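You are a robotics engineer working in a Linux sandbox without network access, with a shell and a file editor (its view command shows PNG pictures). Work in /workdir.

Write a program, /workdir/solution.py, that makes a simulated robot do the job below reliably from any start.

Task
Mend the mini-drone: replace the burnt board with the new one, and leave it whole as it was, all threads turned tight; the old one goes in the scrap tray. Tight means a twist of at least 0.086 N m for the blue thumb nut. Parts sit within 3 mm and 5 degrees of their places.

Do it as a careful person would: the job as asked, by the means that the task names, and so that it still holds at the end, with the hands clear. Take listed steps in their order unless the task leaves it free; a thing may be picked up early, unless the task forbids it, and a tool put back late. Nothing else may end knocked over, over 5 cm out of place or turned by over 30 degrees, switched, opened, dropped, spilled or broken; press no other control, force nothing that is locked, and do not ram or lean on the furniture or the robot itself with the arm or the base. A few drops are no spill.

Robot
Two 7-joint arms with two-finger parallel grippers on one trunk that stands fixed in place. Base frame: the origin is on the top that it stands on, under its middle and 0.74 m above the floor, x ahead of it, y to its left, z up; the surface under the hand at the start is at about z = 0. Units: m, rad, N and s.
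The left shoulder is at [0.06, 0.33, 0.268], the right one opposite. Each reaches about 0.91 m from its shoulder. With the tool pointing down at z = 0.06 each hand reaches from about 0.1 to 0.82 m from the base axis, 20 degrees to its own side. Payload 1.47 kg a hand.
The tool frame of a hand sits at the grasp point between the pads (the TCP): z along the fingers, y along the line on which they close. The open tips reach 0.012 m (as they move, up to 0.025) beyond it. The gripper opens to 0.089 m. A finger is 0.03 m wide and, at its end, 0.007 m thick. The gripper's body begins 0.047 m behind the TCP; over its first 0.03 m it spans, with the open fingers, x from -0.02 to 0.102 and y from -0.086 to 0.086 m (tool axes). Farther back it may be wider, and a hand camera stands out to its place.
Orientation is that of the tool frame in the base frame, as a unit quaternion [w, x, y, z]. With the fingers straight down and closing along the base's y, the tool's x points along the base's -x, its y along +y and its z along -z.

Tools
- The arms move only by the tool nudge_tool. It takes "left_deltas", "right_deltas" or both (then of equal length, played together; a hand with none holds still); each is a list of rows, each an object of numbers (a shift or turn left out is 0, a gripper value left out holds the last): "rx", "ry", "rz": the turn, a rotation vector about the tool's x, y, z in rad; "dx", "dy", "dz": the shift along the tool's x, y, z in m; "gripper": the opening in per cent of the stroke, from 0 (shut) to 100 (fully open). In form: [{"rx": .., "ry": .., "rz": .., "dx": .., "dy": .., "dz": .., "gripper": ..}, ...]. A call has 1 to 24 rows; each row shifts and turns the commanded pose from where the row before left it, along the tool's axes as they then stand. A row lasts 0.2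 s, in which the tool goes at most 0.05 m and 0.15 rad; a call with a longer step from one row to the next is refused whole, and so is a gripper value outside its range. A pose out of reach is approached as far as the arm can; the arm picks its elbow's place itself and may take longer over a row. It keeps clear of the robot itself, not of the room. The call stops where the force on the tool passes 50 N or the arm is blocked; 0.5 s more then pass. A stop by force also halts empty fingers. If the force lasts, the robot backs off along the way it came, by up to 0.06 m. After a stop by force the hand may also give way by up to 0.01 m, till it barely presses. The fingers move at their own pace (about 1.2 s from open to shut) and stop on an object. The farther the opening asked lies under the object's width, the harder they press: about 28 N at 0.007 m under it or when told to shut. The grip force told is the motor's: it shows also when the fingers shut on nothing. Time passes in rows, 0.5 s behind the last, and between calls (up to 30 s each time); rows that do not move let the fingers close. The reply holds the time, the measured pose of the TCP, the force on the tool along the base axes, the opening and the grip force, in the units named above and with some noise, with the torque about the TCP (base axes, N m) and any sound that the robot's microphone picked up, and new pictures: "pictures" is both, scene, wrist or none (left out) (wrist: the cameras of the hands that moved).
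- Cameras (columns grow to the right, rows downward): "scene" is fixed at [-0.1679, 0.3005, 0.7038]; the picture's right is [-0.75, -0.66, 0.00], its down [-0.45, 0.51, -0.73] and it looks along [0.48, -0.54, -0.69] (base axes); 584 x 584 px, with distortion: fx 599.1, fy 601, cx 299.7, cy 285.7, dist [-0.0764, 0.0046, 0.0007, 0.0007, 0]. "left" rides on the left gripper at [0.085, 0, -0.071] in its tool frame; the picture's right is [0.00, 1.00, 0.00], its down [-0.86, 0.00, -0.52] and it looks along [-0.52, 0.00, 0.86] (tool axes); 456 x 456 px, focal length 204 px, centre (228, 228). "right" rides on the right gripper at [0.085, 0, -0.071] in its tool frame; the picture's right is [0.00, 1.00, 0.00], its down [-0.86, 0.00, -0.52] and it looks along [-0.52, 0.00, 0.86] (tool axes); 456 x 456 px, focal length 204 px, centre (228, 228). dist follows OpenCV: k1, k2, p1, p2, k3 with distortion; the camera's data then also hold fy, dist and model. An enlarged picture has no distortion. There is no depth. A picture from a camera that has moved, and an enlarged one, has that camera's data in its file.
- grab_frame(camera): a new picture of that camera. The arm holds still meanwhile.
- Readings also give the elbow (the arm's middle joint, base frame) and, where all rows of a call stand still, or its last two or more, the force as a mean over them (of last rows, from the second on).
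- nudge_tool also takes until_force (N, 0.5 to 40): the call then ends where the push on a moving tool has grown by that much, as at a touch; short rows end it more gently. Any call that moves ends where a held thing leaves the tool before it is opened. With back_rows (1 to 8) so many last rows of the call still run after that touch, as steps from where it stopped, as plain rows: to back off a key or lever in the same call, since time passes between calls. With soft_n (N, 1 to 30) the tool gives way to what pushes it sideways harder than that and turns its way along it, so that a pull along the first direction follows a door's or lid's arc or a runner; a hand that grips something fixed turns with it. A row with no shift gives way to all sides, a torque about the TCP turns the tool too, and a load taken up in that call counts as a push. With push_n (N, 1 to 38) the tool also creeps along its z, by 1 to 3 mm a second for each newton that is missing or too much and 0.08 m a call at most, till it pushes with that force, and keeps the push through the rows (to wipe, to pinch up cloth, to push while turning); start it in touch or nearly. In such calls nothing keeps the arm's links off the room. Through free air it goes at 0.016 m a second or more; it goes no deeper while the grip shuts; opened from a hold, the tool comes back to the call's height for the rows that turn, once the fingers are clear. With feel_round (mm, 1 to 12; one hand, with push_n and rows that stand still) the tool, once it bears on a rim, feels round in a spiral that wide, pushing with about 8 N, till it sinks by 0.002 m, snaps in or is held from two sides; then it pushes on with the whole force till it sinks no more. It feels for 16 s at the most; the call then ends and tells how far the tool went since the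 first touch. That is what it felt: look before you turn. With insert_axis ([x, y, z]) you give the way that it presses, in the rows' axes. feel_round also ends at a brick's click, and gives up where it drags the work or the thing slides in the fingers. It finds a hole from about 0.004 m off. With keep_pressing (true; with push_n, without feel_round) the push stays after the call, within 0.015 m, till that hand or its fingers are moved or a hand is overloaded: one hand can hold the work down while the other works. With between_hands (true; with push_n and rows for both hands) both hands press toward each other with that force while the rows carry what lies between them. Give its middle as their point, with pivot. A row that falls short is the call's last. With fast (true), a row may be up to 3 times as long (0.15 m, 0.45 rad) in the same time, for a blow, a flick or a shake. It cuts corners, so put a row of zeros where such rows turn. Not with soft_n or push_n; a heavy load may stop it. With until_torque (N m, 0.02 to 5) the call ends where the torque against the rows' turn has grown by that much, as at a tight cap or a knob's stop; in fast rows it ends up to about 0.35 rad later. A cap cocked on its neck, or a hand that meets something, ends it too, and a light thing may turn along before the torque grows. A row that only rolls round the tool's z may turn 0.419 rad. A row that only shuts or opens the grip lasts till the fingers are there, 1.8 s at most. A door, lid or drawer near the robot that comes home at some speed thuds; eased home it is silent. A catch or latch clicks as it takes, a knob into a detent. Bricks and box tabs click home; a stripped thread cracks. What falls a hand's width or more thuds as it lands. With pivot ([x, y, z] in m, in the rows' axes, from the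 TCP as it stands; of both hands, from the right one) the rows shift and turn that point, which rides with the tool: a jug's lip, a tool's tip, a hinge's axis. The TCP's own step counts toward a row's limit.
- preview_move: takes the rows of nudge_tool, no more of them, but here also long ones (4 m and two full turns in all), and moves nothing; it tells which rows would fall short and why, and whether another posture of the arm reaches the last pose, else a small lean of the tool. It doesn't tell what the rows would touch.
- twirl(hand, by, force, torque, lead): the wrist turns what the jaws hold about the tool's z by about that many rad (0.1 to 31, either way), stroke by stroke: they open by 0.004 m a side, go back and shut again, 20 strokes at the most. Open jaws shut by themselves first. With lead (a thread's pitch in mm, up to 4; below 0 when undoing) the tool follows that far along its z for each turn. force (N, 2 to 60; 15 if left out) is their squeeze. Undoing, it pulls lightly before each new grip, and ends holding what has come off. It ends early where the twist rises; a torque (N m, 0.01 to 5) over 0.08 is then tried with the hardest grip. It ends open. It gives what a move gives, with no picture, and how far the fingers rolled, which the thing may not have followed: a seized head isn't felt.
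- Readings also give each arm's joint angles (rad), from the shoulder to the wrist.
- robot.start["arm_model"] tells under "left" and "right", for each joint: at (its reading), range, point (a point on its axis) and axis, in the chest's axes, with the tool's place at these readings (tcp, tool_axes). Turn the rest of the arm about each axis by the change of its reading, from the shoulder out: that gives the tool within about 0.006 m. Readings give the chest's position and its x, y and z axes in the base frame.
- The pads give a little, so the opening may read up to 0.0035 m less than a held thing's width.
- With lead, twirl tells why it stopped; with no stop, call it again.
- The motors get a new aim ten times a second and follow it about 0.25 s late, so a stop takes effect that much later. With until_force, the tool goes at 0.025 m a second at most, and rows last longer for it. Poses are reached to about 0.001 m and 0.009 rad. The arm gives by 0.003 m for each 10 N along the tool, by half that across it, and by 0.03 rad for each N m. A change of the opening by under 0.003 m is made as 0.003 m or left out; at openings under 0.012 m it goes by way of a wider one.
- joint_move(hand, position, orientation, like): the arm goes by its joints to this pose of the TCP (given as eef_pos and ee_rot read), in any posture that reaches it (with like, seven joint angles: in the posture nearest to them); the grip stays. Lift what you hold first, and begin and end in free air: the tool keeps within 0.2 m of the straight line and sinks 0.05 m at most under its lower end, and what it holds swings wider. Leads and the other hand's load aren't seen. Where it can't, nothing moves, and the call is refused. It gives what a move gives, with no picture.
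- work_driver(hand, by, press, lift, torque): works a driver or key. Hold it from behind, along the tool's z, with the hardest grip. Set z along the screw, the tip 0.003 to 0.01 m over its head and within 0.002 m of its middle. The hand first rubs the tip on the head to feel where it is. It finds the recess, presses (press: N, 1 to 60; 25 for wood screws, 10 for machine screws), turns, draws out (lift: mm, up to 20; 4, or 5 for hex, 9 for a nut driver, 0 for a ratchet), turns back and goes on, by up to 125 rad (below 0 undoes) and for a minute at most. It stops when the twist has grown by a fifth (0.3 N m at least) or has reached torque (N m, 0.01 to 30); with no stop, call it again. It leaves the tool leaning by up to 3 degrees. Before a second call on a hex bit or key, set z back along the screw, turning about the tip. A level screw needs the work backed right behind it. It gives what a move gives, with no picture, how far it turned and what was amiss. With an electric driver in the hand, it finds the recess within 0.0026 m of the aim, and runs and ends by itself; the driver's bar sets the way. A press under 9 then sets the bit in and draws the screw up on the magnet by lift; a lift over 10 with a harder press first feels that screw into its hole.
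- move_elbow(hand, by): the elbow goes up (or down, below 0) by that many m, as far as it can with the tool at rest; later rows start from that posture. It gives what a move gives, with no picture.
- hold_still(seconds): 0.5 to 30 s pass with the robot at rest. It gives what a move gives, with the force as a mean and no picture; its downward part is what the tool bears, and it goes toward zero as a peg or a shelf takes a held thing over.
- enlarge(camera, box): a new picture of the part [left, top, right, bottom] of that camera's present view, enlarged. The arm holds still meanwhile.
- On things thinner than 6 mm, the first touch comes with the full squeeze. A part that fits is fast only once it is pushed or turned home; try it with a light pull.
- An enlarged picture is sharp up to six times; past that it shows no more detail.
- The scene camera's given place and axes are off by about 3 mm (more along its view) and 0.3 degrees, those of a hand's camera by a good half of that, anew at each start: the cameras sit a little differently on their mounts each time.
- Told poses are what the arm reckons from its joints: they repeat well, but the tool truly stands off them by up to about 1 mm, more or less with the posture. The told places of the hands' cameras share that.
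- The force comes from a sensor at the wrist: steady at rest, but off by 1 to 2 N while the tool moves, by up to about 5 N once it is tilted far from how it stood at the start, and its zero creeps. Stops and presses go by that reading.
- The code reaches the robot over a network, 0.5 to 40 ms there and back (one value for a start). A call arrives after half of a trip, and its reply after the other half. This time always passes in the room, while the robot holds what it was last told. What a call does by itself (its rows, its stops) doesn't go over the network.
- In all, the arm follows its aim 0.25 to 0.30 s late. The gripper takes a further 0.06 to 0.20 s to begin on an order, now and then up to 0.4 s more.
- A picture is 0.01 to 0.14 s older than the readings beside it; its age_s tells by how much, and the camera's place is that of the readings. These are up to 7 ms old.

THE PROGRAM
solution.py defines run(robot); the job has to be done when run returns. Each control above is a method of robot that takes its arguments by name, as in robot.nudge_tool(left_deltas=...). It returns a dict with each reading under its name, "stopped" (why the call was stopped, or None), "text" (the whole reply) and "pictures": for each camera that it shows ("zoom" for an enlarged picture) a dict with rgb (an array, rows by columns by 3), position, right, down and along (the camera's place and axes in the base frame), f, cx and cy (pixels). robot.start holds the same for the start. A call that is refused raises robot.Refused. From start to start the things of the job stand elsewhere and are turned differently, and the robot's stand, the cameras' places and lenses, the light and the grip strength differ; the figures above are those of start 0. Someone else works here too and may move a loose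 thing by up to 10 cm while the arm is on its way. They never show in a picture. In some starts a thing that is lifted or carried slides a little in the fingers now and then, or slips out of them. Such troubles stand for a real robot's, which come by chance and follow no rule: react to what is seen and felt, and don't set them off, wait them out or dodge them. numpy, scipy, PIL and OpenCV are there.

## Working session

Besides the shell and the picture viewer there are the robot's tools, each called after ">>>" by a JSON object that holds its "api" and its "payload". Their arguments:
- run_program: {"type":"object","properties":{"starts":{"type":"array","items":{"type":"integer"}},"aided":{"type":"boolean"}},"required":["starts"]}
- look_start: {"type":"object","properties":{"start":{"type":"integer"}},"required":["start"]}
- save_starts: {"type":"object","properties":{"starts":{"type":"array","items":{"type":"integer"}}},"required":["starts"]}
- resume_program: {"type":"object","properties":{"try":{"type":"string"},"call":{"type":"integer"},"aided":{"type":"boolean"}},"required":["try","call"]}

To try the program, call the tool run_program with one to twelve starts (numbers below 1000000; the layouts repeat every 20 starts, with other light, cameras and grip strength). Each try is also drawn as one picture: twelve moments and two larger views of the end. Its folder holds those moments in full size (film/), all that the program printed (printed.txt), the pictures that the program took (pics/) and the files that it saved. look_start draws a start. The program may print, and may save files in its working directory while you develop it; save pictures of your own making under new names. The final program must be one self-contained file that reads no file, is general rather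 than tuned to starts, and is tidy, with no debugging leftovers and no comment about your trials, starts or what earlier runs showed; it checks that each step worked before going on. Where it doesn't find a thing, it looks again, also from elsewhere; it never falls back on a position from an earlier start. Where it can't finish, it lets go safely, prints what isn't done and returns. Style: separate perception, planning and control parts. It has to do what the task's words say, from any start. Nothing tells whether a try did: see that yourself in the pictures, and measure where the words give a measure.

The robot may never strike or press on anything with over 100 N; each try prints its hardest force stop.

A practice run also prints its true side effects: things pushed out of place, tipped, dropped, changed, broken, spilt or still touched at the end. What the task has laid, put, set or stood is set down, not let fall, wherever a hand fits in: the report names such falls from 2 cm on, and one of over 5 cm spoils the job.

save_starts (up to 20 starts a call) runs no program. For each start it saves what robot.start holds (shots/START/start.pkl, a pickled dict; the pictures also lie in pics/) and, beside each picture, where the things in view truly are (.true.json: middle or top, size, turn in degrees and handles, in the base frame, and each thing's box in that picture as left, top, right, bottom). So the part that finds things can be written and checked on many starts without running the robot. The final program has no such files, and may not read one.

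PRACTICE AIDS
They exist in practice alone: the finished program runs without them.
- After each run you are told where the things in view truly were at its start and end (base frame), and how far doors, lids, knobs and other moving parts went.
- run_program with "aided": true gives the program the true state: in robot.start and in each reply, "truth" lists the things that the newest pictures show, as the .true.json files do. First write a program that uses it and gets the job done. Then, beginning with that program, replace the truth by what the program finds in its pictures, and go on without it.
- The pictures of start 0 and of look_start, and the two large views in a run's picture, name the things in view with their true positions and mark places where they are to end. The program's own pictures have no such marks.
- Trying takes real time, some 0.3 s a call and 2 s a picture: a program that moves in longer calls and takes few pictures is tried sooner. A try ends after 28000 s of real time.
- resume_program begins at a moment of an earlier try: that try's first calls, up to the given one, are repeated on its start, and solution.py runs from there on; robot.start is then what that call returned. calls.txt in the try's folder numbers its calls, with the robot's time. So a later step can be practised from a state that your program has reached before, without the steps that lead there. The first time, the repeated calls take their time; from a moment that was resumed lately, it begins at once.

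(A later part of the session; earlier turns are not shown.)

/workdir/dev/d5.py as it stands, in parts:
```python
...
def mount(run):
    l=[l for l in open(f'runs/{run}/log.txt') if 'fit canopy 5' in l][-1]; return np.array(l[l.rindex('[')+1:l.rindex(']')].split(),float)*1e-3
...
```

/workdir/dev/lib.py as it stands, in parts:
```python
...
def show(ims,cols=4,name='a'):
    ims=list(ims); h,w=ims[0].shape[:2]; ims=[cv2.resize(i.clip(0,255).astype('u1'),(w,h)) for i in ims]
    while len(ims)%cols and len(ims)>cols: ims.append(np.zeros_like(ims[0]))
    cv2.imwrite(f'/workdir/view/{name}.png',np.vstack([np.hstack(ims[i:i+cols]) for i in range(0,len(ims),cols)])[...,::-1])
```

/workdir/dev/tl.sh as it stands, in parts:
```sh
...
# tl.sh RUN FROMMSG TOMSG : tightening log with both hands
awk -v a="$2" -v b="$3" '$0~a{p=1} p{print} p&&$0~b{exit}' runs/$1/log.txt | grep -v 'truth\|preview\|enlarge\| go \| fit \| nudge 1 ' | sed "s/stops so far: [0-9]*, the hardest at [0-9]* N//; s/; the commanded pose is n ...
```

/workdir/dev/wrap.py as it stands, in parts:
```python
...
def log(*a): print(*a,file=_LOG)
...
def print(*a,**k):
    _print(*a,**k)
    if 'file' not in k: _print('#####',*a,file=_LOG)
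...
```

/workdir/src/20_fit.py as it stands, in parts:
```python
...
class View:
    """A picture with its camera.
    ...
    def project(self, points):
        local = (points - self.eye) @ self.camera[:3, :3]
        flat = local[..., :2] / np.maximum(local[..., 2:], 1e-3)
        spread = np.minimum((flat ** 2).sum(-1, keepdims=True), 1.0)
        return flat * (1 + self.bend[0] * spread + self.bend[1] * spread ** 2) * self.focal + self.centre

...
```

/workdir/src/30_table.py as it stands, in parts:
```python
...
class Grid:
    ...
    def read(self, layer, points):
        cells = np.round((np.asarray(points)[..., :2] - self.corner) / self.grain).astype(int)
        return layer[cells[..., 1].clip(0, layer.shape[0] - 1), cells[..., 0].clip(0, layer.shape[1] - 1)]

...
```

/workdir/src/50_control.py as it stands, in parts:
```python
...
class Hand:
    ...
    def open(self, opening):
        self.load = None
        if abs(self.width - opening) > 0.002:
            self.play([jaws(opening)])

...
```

>>> {"api": "run_program", "payload": {"starts": [32,33,34,35,36,37,38,39,44,49,41,64]}}

```text
start 32: the program ran to its end; ended at 833 s after 501 calls; force stops 0; side effects: none; picture: runs/026_start32/film.png
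truly, at the start (base frame, m): ducted frame middle [0.229, -0.12, 0.03], turned -98.0 degrees; new board middle [0.223, 0.056, 0.013], turned -39.0 degrees; drone canopy middle [0.23, -0.12, 0.043], turned -98.0 degrees; blue thumb nut middle [0.199, -0.116, 0.059], turned -98.0 degrees; blue thumb nut middle [0.261, -0.125, 0.059], turned -98.0 degrees; burnt board middle [0.23, -0.12, 0.038], turned -98.0 degrees; scrap tray top [0.23, -0.3, 0.004], turned -93.0 degrees; scrap tray middle [0.23, -0.3, 0.011], turned -93.0 degrees; mini-drone leaflet middle [0.501, -0.173, 0.133], turned -104.0 degrees; lithium cell middle [0.381, 0.193, 0.041], turned -90.0 degrees; lithium cell middle [0.329, 0.193, 0.041], turned -90.0 degrees; lithium cell middle [0.381, 0.245, 0.041], turned -90.0 degrees; lithium cell middle [0.329, 0.245, 0.041], turned -90.0 degrees; cell stand middle [0.355, 0.245, 0.009], turned -90.0 degrees; lithium cell middle [0.381, 0.297, 0.041], turned -90.0 degrees; lithium cell middle [0.329, 0.297, 0.041], turned -90.0 degrees
truly, at the end (base frame, m): ducted frame middle [0.231, -0.119, 0.03], turned -96.0 degrees; new board middle [0.232, -0.119, 0.038], turned -97.0 degrees; drone canopy middle [0.232, -0.119, 0.043], turned -96.0 degrees; blue thumb nut middle [0.201, -0.116, 0.059], turned -22.0 degrees; blue thumb nut middle [0.263, -0.123, 0.059], turned -47.0 degrees; burnt board middle [0.23, -0.301, 0.009], turned -93.0 degrees; scrap tray top [0.23, -0.3, 0.004], turned -93.0 degrees; mini-drone leaflet middle [0.501, -0.173, 0.133], turned -104.0 degrees; scrap tray middle [0.23, -0.3, 0.011], turned -93.0 degrees; spares pad middle [0.185, 0.088, 0.004], turned -93.0 degrees; lithium cell middle [0.329, 0.193, 0.041], turned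 -90.0 degrees; lithium cell middle [0.381, 0.193, 0.041], turned -90.0 degrees; red socket cap middle [0.243, 0.21, 0.014], turned -90.0 degrees; brass thumb nut middle [0.187, 0.21, 0.012], turned 90.0 degrees; lithium cell middle [0.329, 0.245, 0.041], turned -90.0 degrees; lithium cell middle [0.381, 0.245, 0.041], turned -90.0 degrees
done: look over the table
done: take off the first nut
done: take off the second nut
done: take off the canopy
done: scrap the burnt board
done: put on the new board
done: put on the canopy
done: put on the first nut
done: put on the second nut
done: tighten the first nut
done: tighten the second nut
done: inspect the drone
calls 501 wall 2071

start 33: the program ran to its end; ended at 844 s after 522 calls; force stops 0; side effects: none; picture: runs/026_start33/film.png
truly, at the start (base frame, m): ducted frame middle [0.19, -0.119, 0.03], turned -78.0 degrees; new board middle [0.272, 0.136, 0.013], turned 5.0 degrees; drone canopy middle [0.191, -0.119, 0.043], turned -78.0 degrees; blue thumb nut middle [0.16, -0.126, 0.059], turned -78.0 degrees; blue thumb nut middle [0.221, -0.113, 0.059], turned -78.0 degrees; burnt board middle [0.191, -0.119, 0.038], turned -78.0 degrees; scrap tray top [0.23, -0.3, 0.004], turned -93.0 degrees; mini-drone leaflet middle [0.459, -0.155, 0.133], turned -88.0 degrees; lithium cell middle [0.381, 0.193, 0.041], turned -90.0 degrees; spares pad middle [0.264, 0.091, 0.004], turned -71.0 degrees; lithium cell middle [0.329, 0.193, 0.041], turned -90.0 degrees; lithium cell middle [0.381, 0.245, 0.041], turned -90.0 degrees; scrap tray middle [0.23, -0.3, 0.011], turned -93.0 degrees; lithium cell middle [0.329, 0.245, 0.041], turned -90.0 degrees; red socket cap middle [0.243, 0.21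, 0.014], turned -90.0 degrees; cell stand middle [0.355, 0.245, 0.009], turned -90.0 degrees
truly, at the end (base frame, m): ducted frame middle [0.187, -0.117, 0.03], turned -75.0 degrees; new board middle [0.188, -0.117, 0.038], turned -75.0 degrees; drone canopy middle [0.188, -0.117, 0.043], turned -75.0 degrees; blue thumb nut middle [0.158, -0.125, 0.059], turned 95.0 degrees; blue thumb nut middle [0.218, -0.109, 0.059], turned -32.0 degrees; burnt board middle [0.228, -0.3, 0.009], turned -93.0 degrees; scrap tray top [0.23, -0.3, 0.004], turned -93.0 degrees; mini-drone leaflet middle [0.459, -0.155, 0.133], turned -88.0 degrees; scrap tray middle [0.23, -0.3, 0.011], turned -93.0 degrees; spares pad middle [0.264, 0.091, 0.004], turned -71.0 degrees; lithium cell middle [0.329, 0.193, 0.041], turned -90.0 degrees; red socket cap middle [0.243, 0.21, 0.014], turned -90.0 degrees; brass thumb nut middle [0.187, 0.21, 0.012], turned 90.0 degrees; lithium cell middle [0.381, 0.193, 0.041], turned -90.0 degrees; lithium cell middle [0.329, 0.245, 0.041], turned -90.0 degrees; small parts board middle [0.215, 0.245, 0.01], turned -90.0 degrees
done: look over the table
done: take off the first nut
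done: take off the second nut
done: take off the canopy
done: scrap the burnt board
done: put on the new board
done: put on the canopy
put on the first nut: the fingers missed the first nut
done: put on the first nut
done: put on the second nut
done: tighten the first nut
done: tighten the second nut
done: inspect the drone
calls 522 wall 2085

start 34: the program ran to its end; ended at 832 s after 525 calls; force stops 0; side effects: none; picture: runs/026_start34/film.png
truly, at the start (base frame, m): ducted frame middle [0.29, -0.127, 0.03], turned -90.0 degrees; new board middle [0.352, 0.073, 0.005], turned -120.0 degrees; drone canopy middle [0.291, -0.127, 0.043], turned -90.0 degrees; blue thumb nut middle [0.26, -0.127, 0.059], turned -90.0 degrees; blue thumb nut middle [0.322, -0.127, 0.059], turned -90.0 degrees; burnt board middle [0.291, -0.127, 0.038], turned -90.0 degrees; scrap tray top [0.23, -0.3, 0.004], turned -93.0 degrees; mini-drone leaflet middle [0.538, -0.121, 0.133], turned -82.0 degrees; scrap tray middle [0.23, -0.3, 0.011], turned -93.0 degrees; lithium cell middle [0.381, 0.193, 0.041], turned -90.0 degrees; lithium cell middle [0.329, 0.193, 0.041], turned -90.0 degrees; lithium cell middle [0.381, 0.245, 0.041], turned -90.0 degrees; lithium cell middle [0.329, 0.245, 0.041], turned -90.0 degrees; spares pad middle [0.23, 0.06, 0.004], turned -86.0 degrees; cell stand middle [0.355, 0.245, 0.009], turned -90.0 degrees; lithium cell middle [0.381, 0.297, 0.041], turned -90.0 degrees
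truly, at the end (base frame, m): ducted frame middle [0.295, -0.126, 0.03], turned -87.0 degrees; new board middle [0.295, -0.126, 0.038], turned -87.0 degrees; drone canopy middle [0.296, -0.126, 0.043], turned -87.0 degrees; blue thumb nut middle [0.265, -0.128, 0.059], turned -23.0 degrees; blue thumb nut middle [0.327, -0.125, 0.059], turned -48.0 degrees; burnt board middle [0.23, -0.3, 0.009], turned -93.0 degrees; scrap tray top [0.23, -0.3, 0.004], turned -93.0 degrees; mini-drone leaflet middle [0.538, -0.121, 0.133], turned -82.0 degrees; scrap tray middle [0.23, -0.3, 0.011], turned -93.0 degrees; spares pad middle [0.23, 0.06, 0.004], turned -86.0 degrees; lithium cell middle [0.329, 0.193, 0.041], turned -90.0 degrees; lithium cell middle [0.381, 0.193, 0.041], turned -90.0 degrees; red socket cap middle [0.243, 0.21, 0.014], turned -90.0 degrees; lithium cell middle [0.329, 0.245, 0.041], turned -90.0 degrees; lithium cell middle [0.381, 0.245, 0.041], turned -90.0 degrees; brass thumb nut middle [0.187, 0.21, 0.012], turned 90.0 degrees
done: look over the table
done: take off the first nut
done: take off the second nut
take off the canopy: the canopy slipped out of the fingers
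done: take off the canopy
done: scrap the burnt board
done: put on the new board
done: put on the canopy
done: put on the first nut
done: put on the second nut
done: tighten the first nut
done: tighten the second nut
done: inspect the drone
calls 525 wall 2009

start 35: the program ran to its end; ended at 810 s after 498 calls; force stops 0; side effects: none; picture: runs/026_start35/film.png
truly, at the start (base frame, m): ducted frame middle [0.211, -0.156, 0.03], turned -88.0 degrees; new board middle [0.398, -0.119, 0.005], turned 22.0 degrees; drone canopy middle [0.212, -0.156, 0.043], turned -88.0 degrees; blue thumb nut middle [0.181, -0.158, 0.059], turned -88.0 degrees; blue thumb nut middle [0.243, -0.155, 0.059], turned -88.0 degrees; burnt board middle [0.212, -0.156, 0.038], turned -88.0 degrees; scrap tray top [0.28, -0.35, 0.004], turned -93.0 degrees; lithium cell middle [0.431, 0.143, 0.041], turned -90.0 degrees; mini-drone leaflet middle [0.611, -0.158, 0.133], turned -90.0 degrees; lithium cell middle [0.379, 0.143, 0.041], turned -90.0 degrees; lithium cell middle [0.431, 0.195, 0.041], turned -90.0 degrees; lithium cell middle [0.379, 0.195, 0.041], turned -90.0 degrees; spares pad middle [0.28, 0.01, 0.004], turned -86.0 degrees; cell stand middle [0.405, 0.195, 0.009], turned -90.0 degrees; lithium cell middle [0.431, 0.247, 0.041], turned -90.0 degrees; red socket cap middle [0.293, 0.16, 0.014], turned -90.0 degrees
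truly, at the end (base frame, m): ducted frame middle [0.211, -0.154, 0.03], turned -86.0 degrees; new board middle [0.212, -0.154, 0.038], turned -87.0 degrees; drone canopy middle [0.213, -0.153, 0.043], turned -87.0 degrees; blue thumb nut middle [0.182, -0.156, 0.059], turned -68.0 degrees; blue thumb nut middle [0.243, -0.152, 0.059], turned 21.0 degrees; burnt board middle [0.281, -0.331, 0.009], turned 177.0 degrees; scrap tray top [0.28, -0.35, 0.004], turned -93.0 degrees; spares pad middle [0.28, 0.01, 0.004], turned -86.0 degrees; scrap tray middle [0.28, -0.35, 0.011], turned -93.0 degrees; lithium cell middle [0.379, 0.143, 0.041], turned -90.0 degrees; brass thumb nut middle [0.237, 0.16, 0.012], turned 90.0 degrees; red socket cap middle [0.293, 0.16, 0.014], turned -90.0 degrees; mini-drone leaflet middle [0.611, -0.158, 0.133], turned -90.0 degrees; lithium cell middle [0.431, 0.143, 0.041], turned -90.0 degrees; small parts board middle [0.265, 0.195, 0.01], turned -90.0 degrees; lithium cell middle [0.379, 0.195, 0.041], turned -90.0 degrees
done: look over the table
done: take off the first nut
done: take off the second nut
done: take off the canopy
done: scrap the burnt board
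done: put on the new board
done: put on the canopy
done: put on the first nut
done: put on the second nut
done: tighten the first nut
done: tighten the second nut
done: inspect the drone
calls 498 wall 2086

start 36: the program ran to its end; ended at 824 s after 506 calls; force stops 0; side effects: none; picture: runs/026_start36/film.png
truly, at the start (base frame, m): ducted frame middle [0.241, -0.118, 0.03], turned -86.0 degrees; new board middle [0.378, -0.039, 0.005], turned -99.0 degrees; drone canopy middle [0.242, -0.118, 0.043], turned -86.0 degrees; blue thumb nut middle [0.211, -0.12, 0.059], turned -86.0 degrees; blue thumb nut middle [0.273, -0.116, 0.059], turned -86.0 degrees; burnt board middle [0.242, -0.118, 0.038], turned -86.0 degrees; scrap tray top [0.23, -0.3, 0.004], turned -93.0 degrees; mini-drone leaflet middle [0.527, -0.13, 0.133], turned -89.0 degrees; scrap tray middle [0.23, -0.3, 0.011], turned -93.0 degrees; lithium cell middle [0.381, 0.193, 0.041], turned -90.0 degrees; lithium cell middle [0.329, 0.193, 0.041], turned -90.0 degrees; lithium cell middle [0.381, 0.245, 0.041], turned -90.0 degrees; lithium cell middle [0.329, 0.245, 0.041], turned -90.0 degrees; spares pad middle [0.23, 0.06, 0.004], turned -86.0 degrees; cell stand middle [0.355, 0.245, 0.009], turned -90.0 degrees; lithium cell middle [0.381, 0.297, 0.041], turned -90.0 degrees
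truly, at the end (base frame, m): ducted frame middle [0.242, -0.119, 0.03], turned -85.0 degrees; new board middle [0.244, -0.119, 0.038], turned -85.0 degrees; drone canopy middle [0.243, -0.119, 0.043], turned -85.0 degrees; blue thumb nut middle [0.213, -0.122, 0.059], turned -32.0 degrees; blue thumb nut middle [0.274, -0.116, 0.059], turned -45.0 degrees; burnt board middle [0.23, -0.3, 0.009], turned -93.0 degrees; scrap tray top [0.23, -0.3, 0.004], turned -93.0 degrees; spares pad middle [0.23, 0.06, 0.004], turned -86.0 degrees; scrap tray middle [0.23, -0.3, 0.011], turned -93.0 degrees; mini-drone leaflet middle [0.527, -0.13, 0.133], turned -89.0 degrees; lithium cell middle [0.329, 0.193, 0.041], turned -90.0 degrees; lithium cell middle [0.381, 0.193, 0.041], turned -90.0 degrees; red socket cap middle [0.243, 0.21, 0.014], turned -90.0 degrees; brass thumb nut middle [0.187, 0.21, 0.012], turned 90.0 degrees; lithium cell middle [0.329, 0.245, 0.041], turned -90.0 degrees; lithium cell middle [0.381, 0.245, 0.041], turned -90.0 degrees
done: look over the table
done: take off the first nut
done: take off the second nut
done: take off the canopy
done: scrap the burnt board
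done: put on the new board
done: put on the canopy
done: put on the first nut
done: put on the second nut
done: tighten the first nut
done: tighten the second nut
done: inspect the drone
calls 506 wall 2110

start 37: the program ran to its end; ended at 831 s after 518 calls; force stops 0; side effects: none; picture: runs/026_start37/film.png
truly, at the start (base frame, m): ducted frame middle [0.189, -0.127, 0.03], turned -86.0 degrees; new board middle [0.161, 0.077, 0.005], turned -124.0 degrees; drone canopy middle [0.19, -0.127, 0.043], turned -86.0 degrees; blue thumb nut middle [0.159, -0.129, 0.059], turned -86.0 degrees; blue thumb nut middle [0.221, -0.125, 0.059], turned -86.0 degrees; burnt board middle [0.19, -0.127, 0.038], turned -86.0 degrees; scrap tray top [0.28, -0.3, 0.004], turned -93.0 degrees; mini-drone leaflet middle [0.582, -0.128, 0.133], turned -93.0 degrees; lithium cell middle [0.431, 0.193, 0.041], turned -90.0 degrees; scrap tray middle [0.28, -0.3, 0.011], turned -93.0 degrees; spares pad middle [0.28, 0.06, 0.004], turned -86.0 degrees; lithium cell middle [0.379, 0.193, 0.041], turned -90.0 degrees; lithium cell middle [0.431, 0.245, 0.041], turned -90.0 degrees; lithium cell middle [0.379, 0.245, 0.041], turned -90.0 degrees; cell stand middle [0.405, 0.245, 0.009], turned -90.0 degrees; red socket cap middle [0.293, 0.21, 0.014], turned -90.0 degrees
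truly, at the end (base frame, m): ducted frame middle [0.188, -0.128, 0.03], turned -82.0 degrees; new board middle [0.189, -0.128, 0.038], turned -82.0 degrees; drone canopy middle [0.189, -0.128, 0.043], turned -82.0 degrees; blue thumb nut middle [0.158, -0.132, 0.059], turned -4.0 degrees; blue thumb nut middle [0.22, -0.124, 0.059], turned 2.0 degrees; burnt board middle [0.28, -0.3, 0.009], turned 177.0 degrees; scrap tray top [0.28, -0.3, 0.004], turned -93.0 degrees; scrap tray middle [0.28, -0.3, 0.011], turned -93.0 degrees; spares pad middle [0.28, 0.06, 0.004], turned -86.0 degrees; mini-drone leaflet middle [0.582, -0.128, 0.133], turned -93.0 degrees; brass thumb nut middle [0.237, 0.21, 0.012], turned 90.0 degrees; red socket cap middle [0.293, 0.21, 0.014], turned -90.0 degrees; lithium cell middle [0.379, 0.193, 0.041], turned -90.0 degrees; lithium cell middle [0.431, 0.193, 0.041], turned -90.0 degrees; small parts board middle [0.265, 0.245, 0.01], turned -90.0 degrees; lithium cell middle [0.379, 0.245, 0.041], turned -90.0 degrees
done: look over the table
done: take off the first nut
done: take off the second nut
done: take off the canopy
done: scrap the burnt board
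done: put on the new board
done: put on the canopy
done: put on the first nut
put on the second nut: the fingers missed the second nut
done: put on the second nut
done: tighten the first nut
done: tighten the second nut
done: inspect the drone
calls 518 wall 2066

start 38: the program ran to its end; ended at 807 s after 495 calls; force stops 0; side effects: none; picture: runs/026_start38/film.png
truly, at the start (base frame, m): ducted frame middle [0.281, -0.118, 0.03], turned -97.0 degrees; new board middle [0.133, -0.002, 0.005], turned -102.0 degrees; drone canopy middle [0.282, -0.119, 0.043], turned -97.0 degrees; blue thumb nut middle [0.251, -0.115, 0.059], turned -97.0 degrees; blue thumb nut middle [0.312, -0.123, 0.059], turned -97.0 degrees; burnt board middle [0.282, -0.119, 0.038], turned -97.0 degrees; scrap tray top [0.23, -0.3, 0.004], turned -93.0 degrees; mini-drone leaflet middle [0.525, -0.055, 0.133], turned -90.0 degrees; lithium cell middle [0.381, 0.193, 0.041], turned -90.0 degrees; spares pad middle [0.23, 0.06, 0.004], turned -86.0 degrees; lithium cell middle [0.329, 0.193, 0.041], turned -90.0 degrees; scrap tray middle [0.23, -0.3, 0.011], turned -93.0 degrees; lithium cell middle [0.381, 0.245, 0.041], turned -90.0 degrees; lithium cell middle [0.329, 0.245, 0.041], turned -90.0 degrees; red socket cap middle [0.243, 0.21, 0.014], turned -90.0 degrees; cell stand middle [0.355, 0.245, 0.009], turned -90.0 degrees
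truly, at the end (base frame, m): ducted frame middle [0.281, -0.121, 0.03], turned -93.0 degrees; new board middle [0.282, -0.121, 0.038], turned -93.0 degrees; drone canopy middle [0.282, -0.121, 0.043], turned -93.0 degrees; blue thumb nut middle [0.251, -0.12, 0.059], turned 75.0 degrees; blue thumb nut middle [0.313, -0.123, 0.059], turned -59.0 degrees; burnt board middle [0.23, -0.301, 0.009], turned -93.0 degrees; scrap tray top [0.23, -0.3, 0.004], turned -93.0 degrees; mini-drone leaflet middle [0.525, -0.055, 0.133], turned -90.0 degrees; scrap tray middle [0.23, -0.3, 0.011], turned -93.0 degrees; spares pad middle [0.23, 0.06, 0.004], turned -86.0 degrees; lithium cell middle [0.329, 0.193, 0.041], turned -90.0 degrees; lithium cell middle [0.381, 0.193, 0.041], turned -90.0 degrees; red socket cap middle [0.243, 0.21, 0.014], turned -90.0 degrees; lithium cell middle [0.329, 0.245, 0.041], turned -90.0 degrees; brass thumb nut middle [0.187, 0.21, 0.012], turned 90.0 degrees; lithium cell middle [0.381, 0.245, 0.041], turned -90.0 degrees
done: look over the table
done: take off the first nut
done: take off the second nut
done: take off the canopy
done: scrap the burnt board
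done: put on the new board
done: put on the canopy
done: put on the first nut
done: put on the second nut
done: tighten the first nut
done: tighten the second nut
done: inspect the drone
calls 495 wall 2019

start 39: the program ran to its end; ended at 1012 s after 637 calls; force stops 0; side effects: none; picture: runs/026_start39/film.png
truly, at the start (base frame, m): ducted frame middle [0.326, -0.125, 0.03], turned -92.0 degrees; new board middle [0.315, 0.03, 0.005], turned -29.0 degrees; drone canopy middle [0.327, -0.125, 0.043], turned -92.0 degrees; blue thumb nut middle [0.296, -0.124, 0.059], turned -92.0 degrees; blue thumb nut middle [0.358, -0.126, 0.059], turned -92.0 degrees; burnt board middle [0.327, -0.125, 0.038], turned -92.0 degrees; scrap tray top [0.23, -0.3, 0.004], turned -93.0 degrees; mini-drone leaflet middle [0.569, -0.115, 0.133], turned -90.0 degrees; scrap tray middle [0.23, -0.3, 0.011], turned -93.0 degrees; lithium cell middle [0.381, 0.193, 0.041], turned -90.0 degrees; lithium cell middle [0.329, 0.193, 0.041], turned -90.0 degrees; lithium cell middle [0.381, 0.245, 0.041], turned -90.0 degrees; lithium cell middle [0.329, 0.245, 0.041], turned -90.0 degrees; spares pad middle [0.23, 0.06, 0.004], turned -86.0 degrees; cell stand middle [0.355, 0.245, 0.009], turned -90.0 degrees; lithium cell middle [0.381, 0.297, 0.041], turned -90.0 degrees
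truly, at the end (base frame, m): ducted frame middle [0.325, -0.13, 0.03], turned -88.0 degrees; new board middle [0.326, -0.13, 0.038], turned -88.0 degrees; drone canopy middle [0.326, -0.129, 0.043], turned -88.0 degrees; blue thumb nut middle [0.295, -0.131, 0.059], turned -19.0 degrees; blue thumb nut middle [0.357, -0.128, 0.059], turned -139.0 degrees; burnt board middle [0.23, -0.301, 0.009], turned -93.0 degrees; scrap tray top [0.23, -0.3, 0.004], turned -93.0 degrees; mini-drone leaflet middle [0.569, -0.115, 0.133], turned -90.0 degrees; scrap tray middle [0.23, -0.3, 0.011], turned -93.0 degrees; spares pad middle [0.23, 0.06, 0.004], turned -86.0 degrees; lithium cell middle [0.381, 0.193, 0.041], turned -90.0 degrees; lithium cell middle [0.329, 0.193, 0.041], turned -90.0 degrees; red socket cap middle [0.243, 0.21, 0.014], turned -90.0 degrees; lithium cell middle [0.381, 0.245, 0.041], turned -90.0 degrees; lithium cell middle [0.329, 0.245, 0.041], turned -90.0 degrees; cell stand middle [0.355, 0.245, 0.009], turned -90.0 degrees
done: look over the table
done: take off the first nut
done: take off the second nut
take off the canopy: the canopy slipped out of the fingers
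done: take off the canopy
done: scrap the burnt board
done: put on the new board
done: put on the canopy
done: put on the first nut
put on the second nut: the second nut slipped out of the fingers
put on the second nut: the second nut slipped out of the fingers
done: put on the second nut
done: tighten the first nut
done: tighten the second nut
done: inspect the drone
calls 637 wall 2222

start 44: the program ran to its end; ended at 855 s after 548 calls; force stops 0; side effects: none; picture: runs/026_start44/film.png
truly, at the start (base frame, m): ducted frame middle [0.188, -0.147, 0.03], turned -90.0 degrees; new board middle [0.075, 0.039, 0.011], turned -17.0 degrees; drone canopy middle [0.189, -0.147, 0.043], turned -90.0 degrees; blue thumb nut middle [0.158, -0.148, 0.059], turned -90.0 degrees; blue thumb nut middle [0.22, -0.147, 0.059], turned -90.0 degrees; burnt board middle [0.189, -0.147, 0.038], turned -90.0 degrees; scrap tray top [0.18, -0.35, 0.004], turned -93.0 degrees; mini-drone leaflet middle [0.461, -0.209, 0.133], turned -93.0 degrees; lithium cell middle [0.331, 0.143, 0.041], turned -90.0 degrees; lithium cell middle [0.279, 0.143, 0.041], turned -90.0 degrees; lithium cell middle [0.331, 0.195, 0.041], turned -90.0 degrees; cell stand middle [0.305, 0.195, 0.009], turned -90.0 degrees; scrap tray middle [0.18, -0.35, 0.011], turned -93.0 degrees; spares pad middle [0.121, 0.047, 0.004], turned -89.0 degrees; small parts board middle [0.165, 0.195, 0.01], turned -90.0 degrees
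truly, at the end (base frame, m): ducted frame middle [0.185, -0.149, 0.03], turned -87.0 degrees; new board middle [0.186, -0.149, 0.038], turned -87.0 degrees; drone canopy middle [0.186, -0.149, 0.043], turned -87.0 degrees; blue thumb nut middle [0.155, -0.151, 0.059], turned -52.0 degrees; blue thumb nut middle [0.217, -0.147, 0.059], turned -81.0 degrees; burnt board middle [0.199, -0.351, 0.009], turned -93.0 degrees; scrap tray top [0.18, -0.35, 0.004], turned -93.0 degrees; mini-drone leaflet middle [0.461, -0.209, 0.133], turned -93.0 degrees; scrap tray middle [0.18, -0.35, 0.011], turned -93.0 degrees; spares pad middle [0.121, 0.048, 0.004], turned -89.0 degrees; lithium cell middle [0.279, 0.143, 0.041], turned -90.0 degrees; lithium cell middle [0.331, 0.143, 0.041], turned -90.0 degrees; red socket cap middle [0.193, 0.16, 0.014], turned -90.0 degrees; brass thumb nut middle [0.137, 0.16, 0.012], turned 90.0 degrees; lithium cell middle [0.279, 0.195, 0.041], turned -90.0 degrees; lithium cell middle [0.331, 0.195, 0.041], turned -90.0 degrees
done: look over the table
done: take off the first nut
done: take off the second nut
done: take off the canopy
done: scrap the burnt board
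done: put on the new board
done: put on the canopy
done: put on the first nut
done: put on the second nut
done: tighten the first nut
done: tighten the second nut
done: inspect the drone
calls 547 wall 2102

start 49: the program ran to its end; ended at 841 s after 521 calls; force stops 0; side effects: none; picture: runs/026_start49/film.png
truly, at the start (base frame, m): ducted frame middle [0.207, -0.162, 0.03], turned -80.0 degrees; new board middle [0.249, -0.001, 0.011], turned -155.0 degrees; drone canopy middle [0.208, -0.162, 0.043], turned -80.0 degrees; blue thumb nut middle [0.177, -0.167, 0.059], turned -80.0 degrees; blue thumb nut middle [0.238, -0.157, 0.059], turned -80.0 degrees; burnt board middle [0.208, -0.162, 0.038], turned -80.0 degrees; scrap tray top [0.28, -0.35, 0.004], turned -93.0 degrees; mini-drone leaflet middle [0.531, -0.173, 0.133], turned -99.0 degrees; scrap tray middle [0.28, -0.35, 0.011], turned -93.0 degrees; lithium cell middle [0.431, 0.143, 0.041], turned -90.0 degrees; spares pad middle [0.29, 0.023, 0.004], turned -68.0 degrees; lithium cell middle [0.379, 0.143, 0.041], turned -90.0 degrees; lithium cell middle [0.431, 0.195, 0.041], turned -90.0 degrees; lithium cell middle [0.379, 0.195, 0.041], turned -90.0 degrees; cell stand middle [0.405, 0.195, 0.009], turned -90.0 degrees; red socket cap middle [0.293, 0.16, 0.014], turned -90.0 degrees
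truly, at the end (base frame, m): ducted frame middle [0.207, -0.164, 0.03], turned -76.0 degrees; new board middle [0.208, -0.163, 0.038], turned -76.0 degrees; drone canopy middle [0.208, -0.163, 0.043], turned -76.0 degrees; blue thumb nut middle [0.178, -0.171, 0.059], turned -29.0 degrees; blue thumb nut middle [0.238, -0.156, 0.059], turned -40.0 degrees; burnt board middle [0.281, -0.33, 0.009], turned 178.0 degrees; scrap tray top [0.28, -0.35, 0.004], turned -93.0 degrees; spares pad middle [0.29, 0.023, 0.004], turned -68.0 degrees; scrap tray middle [0.28, -0.35, 0.011], turned -93.0 degrees; mini-drone leaflet middle [0.531, -0.173, 0.133], turned -99.0 degrees; lithium cell middle [0.379, 0.143, 0.041], turned -90.0 degrees; brass thumb nut middle [0.237, 0.16, 0.012], turned 90.0 degrees; red socket cap middle [0.293, 0.16, 0.014], turned -90.0 degrees; lithium cell middle [0.431, 0.143, 0.041], turned -90.0 degrees; small parts board middle [0.265, 0.195, 0.01], turned -90.0 degrees; lithium cell middle [0.379, 0.195, 0.041], turned -90.0 degrees
done: look over the table
done: take off the first nut
done: take off the second nut
done: take off the canopy
done: scrap the burnt board
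done: put on the new board
done: put on the canopy
done: put on the first nut
done: put on the second nut
done: tighten the first nut
done: tighten the second nut
done: inspect the drone
calls 521 wall 2015

start 41: the program ran to its end; ended at 815 s after 511 calls; force stops 0; side effects: none; picture: runs/026_start41/film.png
truly, at the start (base frame, m): ducted frame middle [0.184, -0.179, 0.03], turned -92.0 degrees; new board middle [0.264, 0.024, 0.01], turned 142.0 degrees; drone canopy middle [0.185, -0.179, 0.043], turned -92.0 degrees; blue thumb nut middle [0.154, -0.177, 0.059], turned -92.0 degrees; blue thumb nut middle [0.216, -0.18, 0.059], turned -92.0 degrees; scrap tray top [0.23, -0.35, 0.004], turned -93.0 degrees; mini-drone leaflet middle [0.543, -0.164, 0.133], turned -89.0 degrees; scrap tray middle [0.23, -0.35, 0.011], turned -93.0 degrees; spares pad middle [0.312, -0.004, 0.004], turned -108.0 degrees; lithium cell middle [0.381, 0.143, 0.041], turned -90.0 degrees; lithium cell middle [0.329, 0.143, 0.041], turned -90.0 degrees; lithium cell middle [0.381, 0.195, 0.041], turned -90.0 degrees; lithium cell middle [0.329, 0.195, 0.041], turned -90.0 degrees; red socket cap middle [0.243, 0.16, 0.014], turned -90.0 degrees; cell stand middle [0.355, 0.195, 0.009], turned -90.0 degrees; lithium cell middle [0.381, 0.247, 0.041], turned -90.0 degrees
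truly, at the end (base frame, m): ducted frame middle [0.186, -0.178, 0.03], turned -88.0 degrees; new board middle [0.187, -0.178, 0.038], turned -88.0 degrees; drone canopy middle [0.186, -0.178, 0.043], turned -88.0 degrees; blue thumb nut middle [0.156, -0.179, 0.059], turned -37.0 degrees; blue thumb nut middle [0.218, -0.177, 0.059], turned -53.0 degrees; burnt board middle [0.229, -0.351, 0.009], turned -93.0 degrees; scrap tray top [0.23, -0.35, 0.004], turned -93.0 degrees; scrap tray middle [0.23, -0.35, 0.011], turned -93.0 degrees; spares pad middle [0.313, -0.004, 0.004], turned -108.0 degrees; mini-drone leaflet middle [0.543, -0.164, 0.133], turned -89.0 degrees; lithium cell middle [0.329, 0.143, 0.041], turned -90.0 degrees; red socket cap middle [0.243, 0.16, 0.014], turned -90.0 degrees; brass thumb nut middle [0.187, 0.16, 0.012], turned 90.0 degrees; lithium cell middle [0.381, 0.143, 0.041], turned -90.0 degrees; lithium cell middle [0.329, 0.195, 0.041], turned -90.0 degrees; small parts board middle [0.215, 0.195, 0.01], turned -90.0 degrees
done: look over the table
done: take off the first nut
done: take off the second nut
done: take off the canopy
done: scrap the burnt board
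done: put on the new board
done: put on the canopy
done: put on the first nut
done: put on the second nut
done: tighten the first nut
done: tighten the second nut
done: inspect the drone
calls 511 wall 2084

start 64: the program ran to its end; ended at 868 s after 535 calls; force stops 0; side effects: none; picture: runs/026_start64/film.png
truly, at the start (base frame, m): ducted frame middle [0.188, -0.147, 0.03], turned -90.0 degrees; new board middle [0.075, 0.039, 0.011], turned -17.0 degrees; drone canopy middle [0.189, -0.147, 0.043], turned -90.0 degrees; blue thumb nut middle [0.158, -0.148, 0.059], turned -90.0 degrees; blue thumb nut middle [0.22, -0.147, 0.059], turned -90.0 degrees; burnt board middle [0.189, -0.147, 0.038], turned -90.0 degrees; scrap tray top [0.18, -0.35, 0.004], turned -93.0 degrees; mini-drone leaflet middle [0.461, -0.209, 0.133], turned -93.0 degrees; scrap tray middle [0.18, -0.35, 0.011], turned -93.0 degrees; lithium cell middle [0.331, 0.143, 0.041], turned -90.0 degrees; lithium cell middle [0.279, 0.143, 0.041], turned -90.0 degrees; lithium cell middle [0.331, 0.195, 0.041], turned -90.0 degrees; lithium cell middle [0.279, 0.195, 0.041], turned -90.0 degrees; cell stand middle [0.305, 0.195, 0.009], turned -90.0 degrees; lithium cell middle [0.331, 0.247, 0.041], turned -90.0 degrees; lithium cell middle [0.279, 0.247, 0.041], turned -90.0 degrees
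truly, at the end (base frame, m): ducted frame middle [0.189, -0.151, 0.03], turned -87.0 degrees; new board middle [0.19, -0.151, 0.038], turned -87.0 degrees; drone canopy middle [0.19, -0.151, 0.043], turned -87.0 degrees; blue thumb nut middle [0.159, -0.153, 0.059], turned -41.0 degrees; blue thumb nut middle [0.221, -0.15, 0.059], turned -40.0 degrees; burnt board middle [0.198, -0.351, 0.009], turned -93.0 degrees; scrap tray top [0.18, -0.35, 0.004], turned -93.0 degrees; mini-drone leaflet middle [0.461, -0.209, 0.133], turned -93.0 degrees; scrap tray middle [0.18, -0.35, 0.011], turned -93.0 degrees; spares pad middle [0.121, 0.048, 0.004], turned -89.0 degrees; lithium cell middle [0.279, 0.143, 0.041], turned -90.0 degrees; lithium cell middle [0.331, 0.143, 0.041], turned -90.0 degrees; red socket cap middle [0.193, 0.16, 0.014], turned -90.0 degrees; brass thumb nut middle [0.137, 0.16, 0.012], turned 90.0 degrees; lithium cell middle [0.279, 0.195, 0.041], turned -90.0 degrees; lithium cell middle [0.331, 0.195, 0.041], turned -90.0 degrees
done: look over the table
done: take off the first nut
done: take off the second nut
done: take off the canopy
done: scrap the burnt board
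done: put on the new board
done: put on the canopy
done: put on the first nut
done: put on the second nut
done: tighten the first nut
done: tighten the second nut
done: inspect the drone
calls 535 wall 2108
```

View /workdir/runs/026_start39/film.png

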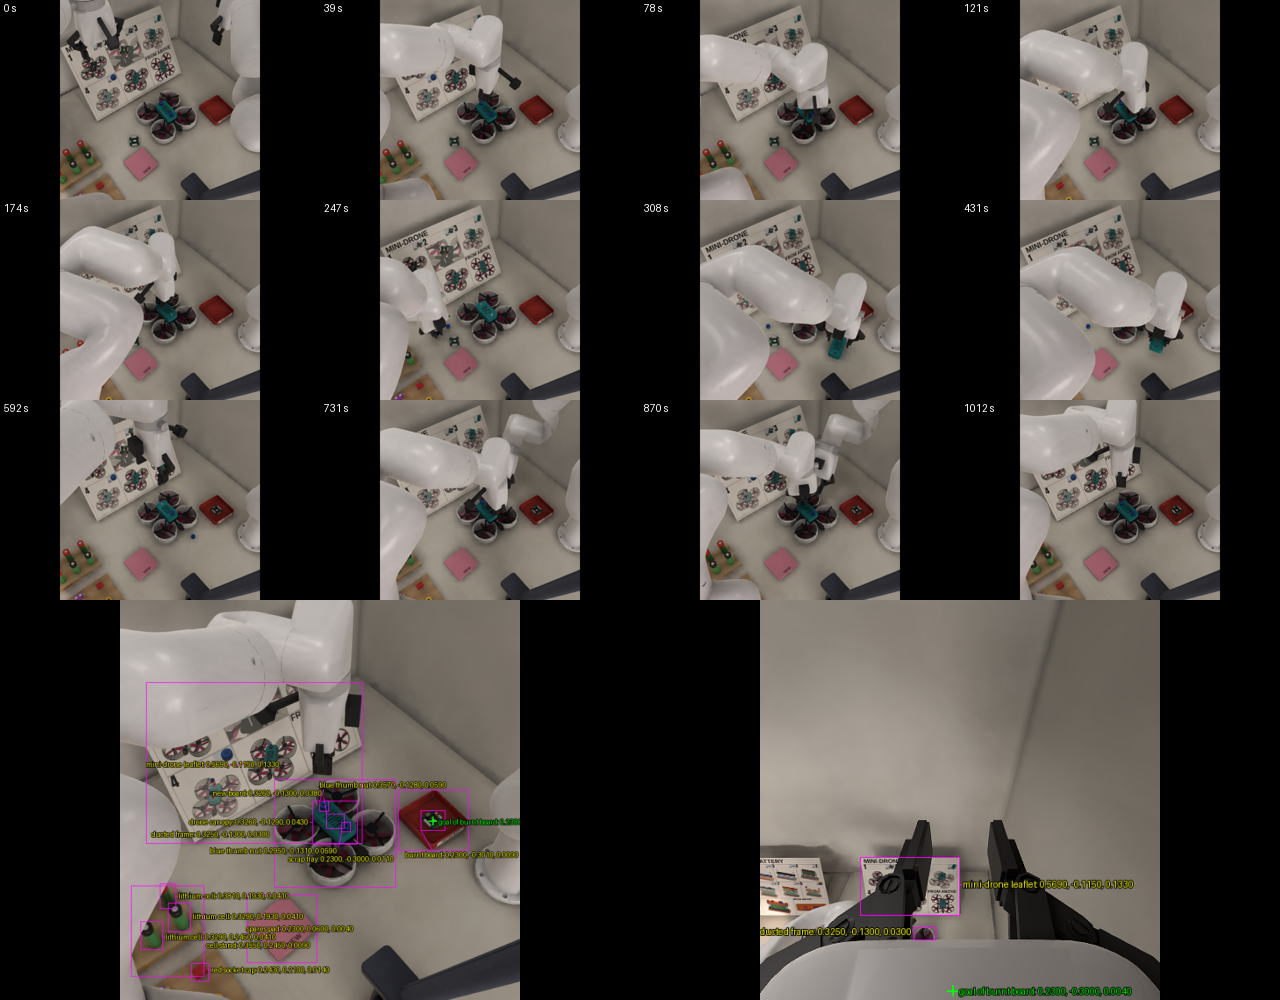

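```bash
cd /workdir; for f in runs/0{20,21,24,25,26}_start*/log.txt; do if grep -q "slipped" $f; then echo "== $f"; sed 's/stops so far: [0-9]*, the hardest at [0-9]* N//; s/; the commanded pose is now the measured one//; s/ T \[[^]]*\]//; s/ E \[[^]]*\]//; s/ F \[[^]]*\]//' $f | awk '/^[0-9]+ nudge/{p2=p1; p1=$0} /slipped/{print substr(p2,1,90); print substr(p1,1,190); print; w=1} w&&/    fit/&&$NF>0.68{print "   ->",substr($0,index($0," to ")); w=0}'; fi; done
```

```text
== runs/020_start8/log.txt
157 nudge 17   t=277.6 [0.3357, 0.0465, 0.0733] q7 0.782 w 0.0448 
159 nudge 7  {'until_force': 6} t=280.0 [0.3354, 0.0459, 0.045] q7 0.688 w 0.0 stopped in row 7 (left hand): the held thing left the tool
##### take off the canopy: the canopy slipped out of the fingers
   ->  to [339.5 47.1 -0.0] y-5.1 t0.0 0.81 
== runs/021_start0/log.txt
222 nudge 5   t=362.2 [0.1456, -0.1242, 0.1569] q7 1.665 w 0.0343 
224 nudge 11   t=364.8 [0.2055, -0.109, 0.1423] q7 1.525 w 0.0 stopped in row 4 (left hand): the held thing left the tool
##### put on the new board: the new board slipped out of the fingers
   ->  to [246.9 -75.0 30.0] y175.4 t0.0 0.78 
== runs/021_start2/log.txt
72 nudge 3   t=125.8 [0.3229, -0.1083, 0.0976] q7 2.585 w 0.0156 
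74 nudge 17   t=130.2 [0.4089, 0.0471, 0.0728] q7 2.211 w 0.0 stopped in row 17 (left hand): the held thing left the tool
##### take off the first nut: the first nut slipped out of the fingers
   ->  to [409.4 46.1 -1.0] y126.7 t0.0 0.85 
== runs/024_start7/log.txt
156 nudge 6   t=268.9 [0.2701, -0.1117, 0.096] q7 0.937 w 0.0449 
158 nudge 18   t=272.7 [0.1684, 0.0563, 0.0737] q7 0.061 w 0.0252 heard: thud | stopped in row 15 (left hand): the held thing left the tool
##### off the canopy slipped out of the fingers 158
   ->  to [166.8 58.4 -0.0] y110.9 t0.0 0.69 
== runs/025_start25/log.txt
250 nudge 6   t=409.0 [0.4547, -0.118, 0.0658] q7 -1.625 w 0.0343 
253 nudge 16   t=410.8 [0.4034, -0.1322, 0.1405] q7 -1.686 w 0.0 heard: thud | stopped in row 6 (left hand): the held thing left the tool
##### put on the new board: the new board slipped out of the fingers
   ->  to [452.4 -120.3 0.0] y-166.4 t0.0 0.93 
== runs/026_start34/log.txt
157 nudge 6   t=274.3 [0.2936, -0.1266, 0.0947] q7 1.023 w 0.0452 
159 nudge 18   t=276.2 [0.2366, -0.1323, 0.1354] q7 0.845 w 0.006 stopped in row 5 (left hand): the held thing left the tool
##### take off the canopy: the canopy slipped out of the fingers
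   ->  to [258.9 -137.9 39.6] y117.8 t22.8 0.97 
== runs/026_start39/log.txt
155 nudge 6   t=272.1 [0.3269, -0.1258, 0.0953] q7 0.963 w 0.0452 
157 nudge 17   t=275.8 [0.1584, -0.1319, 0.0734] q7 0.309 w 0.0328 stopped in row 14 (left hand): the held thing left the tool
##### take off the canopy: the canopy slipped out of the fingers
   ->  to [155.1 -131.7 -0.6] y119.9 t0.3 0.7 
347 nudge 1 [0]  t=529.5 [0.3692, 0.0666, 0.0283] q7 0.113 w 0.0161 
349 nudge 7   t=531.3 [0.3688, 0.0668, 0.0679] q7 0.215 w 0.0 stopped in row 7 (left hand): the held thing left the tool
##### put on the second nut: the second nut slipped out of the fingers
   ->  to [363.3 67.7 8.9] y55.8 t92.5 0.77 
367 nudge 7   t=555.3 [0.3508, 0.0703, 0.068] q7 -2.503 w 0.0172 
370 nudge 22   t=561.3 [0.1481, -0.1474, 0.069] q7 -2.635 w 0.0 stopped in row 21 (left hand): the held thing left the tool
##### put on the second nut: the second nut slipped out of the fingers
   ->  to [198.8 -150.9 12.5] y46.5 t180.0 0.78 
```

```bash
cd /workdir
cp -r src dev/src_026; cat > dev/d16.py <<'EOF'
exec(open('dev/d15.py').read().split("def job")[0])
CASES=[('024_start6','DROP [ 312',(.345,-.106,.005)),('024_start7','DROP [ 301',(.303,-.153,.037)),('024_start11','DROP [ 294',(.274,-.108,.046)),('024_start19','DROP [ 344',(.325,-.123,.05)),('024_start1','DROP [ 171',(.194,-.279,.017))]
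def views_of(run,msg,p):
    L=open(f'runs/{run}/log.txt').read().split('\n'); i=[i for i,l in enumerate(L) if msg in l][0]
    ns=[int(l.split()[0]) for l in L[i:] if re.match(r'\d+ enlarge',l)]; out=[]
    for a,b in zip(ns,ns[1:]):
        if b-a==2:
            vs=[View(pic(run,n),mount(run)) for n in (a,b)]
            off=max(np.abs(v.project(np.array(p))-228).max() for v in vs)
            if off<170: out.append((off,(a,b),vs))
    return out
if __name__=='__main__':
    ims=[]
    for run,msg,p in CASES:
        o=sorted(views_of(run,msg,p),key=lambda x:x[0]); print(run,[(round(x[0]),x[1]) for x in o])
        if o: ims+=[v.rgb for v in o[0][2]]
    show(ims,4)
EOF
python dev/d16.py
```

```text
024_start6 [(7, (242, 244)), (9, (300, 302)), (20, (390, 392)), (20, (283, 285)), (20, (326, 328)), (29, (379, 381)), (31, (310, 312)), (123, (291, 293)), (133, (232, 234)), (144, (355, 357))]
024_start7 [(9, (465, 467)), (10, (401, 403)), (11, (343, 345)), (12, (317, 319)), (26, (375, 377)), (28, (439, 441)), (34, (332, 334)), (38, (454, 456)), (41, (390, 392)), (135, (416, 418)), (160, (366, 368))]
024_start11 [(19, (375, 377)), (20, (252, 254)), (21, (301, 303)), (26, (391, 393)), (31, (269, 271)), (47, (401, 403)), (49, (274, 276)), (50, (327, 329)), (65, (332, 334)), (130, (232, 234)), (140, (380, 382)), (142, (292, 294)), (149, (316, 318)), (149, (306, 308)), (151, (370, 372)), (153, (242, 244))]
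024_start19 [(47, (254, 256)), (137, (229, 231)), (143, (307, 309)), (147, (376, 378)), (170, (288, 290))]
024_start1 [(51, (398, 400)), (62, (528, 530)), (63, (462, 464))]
```

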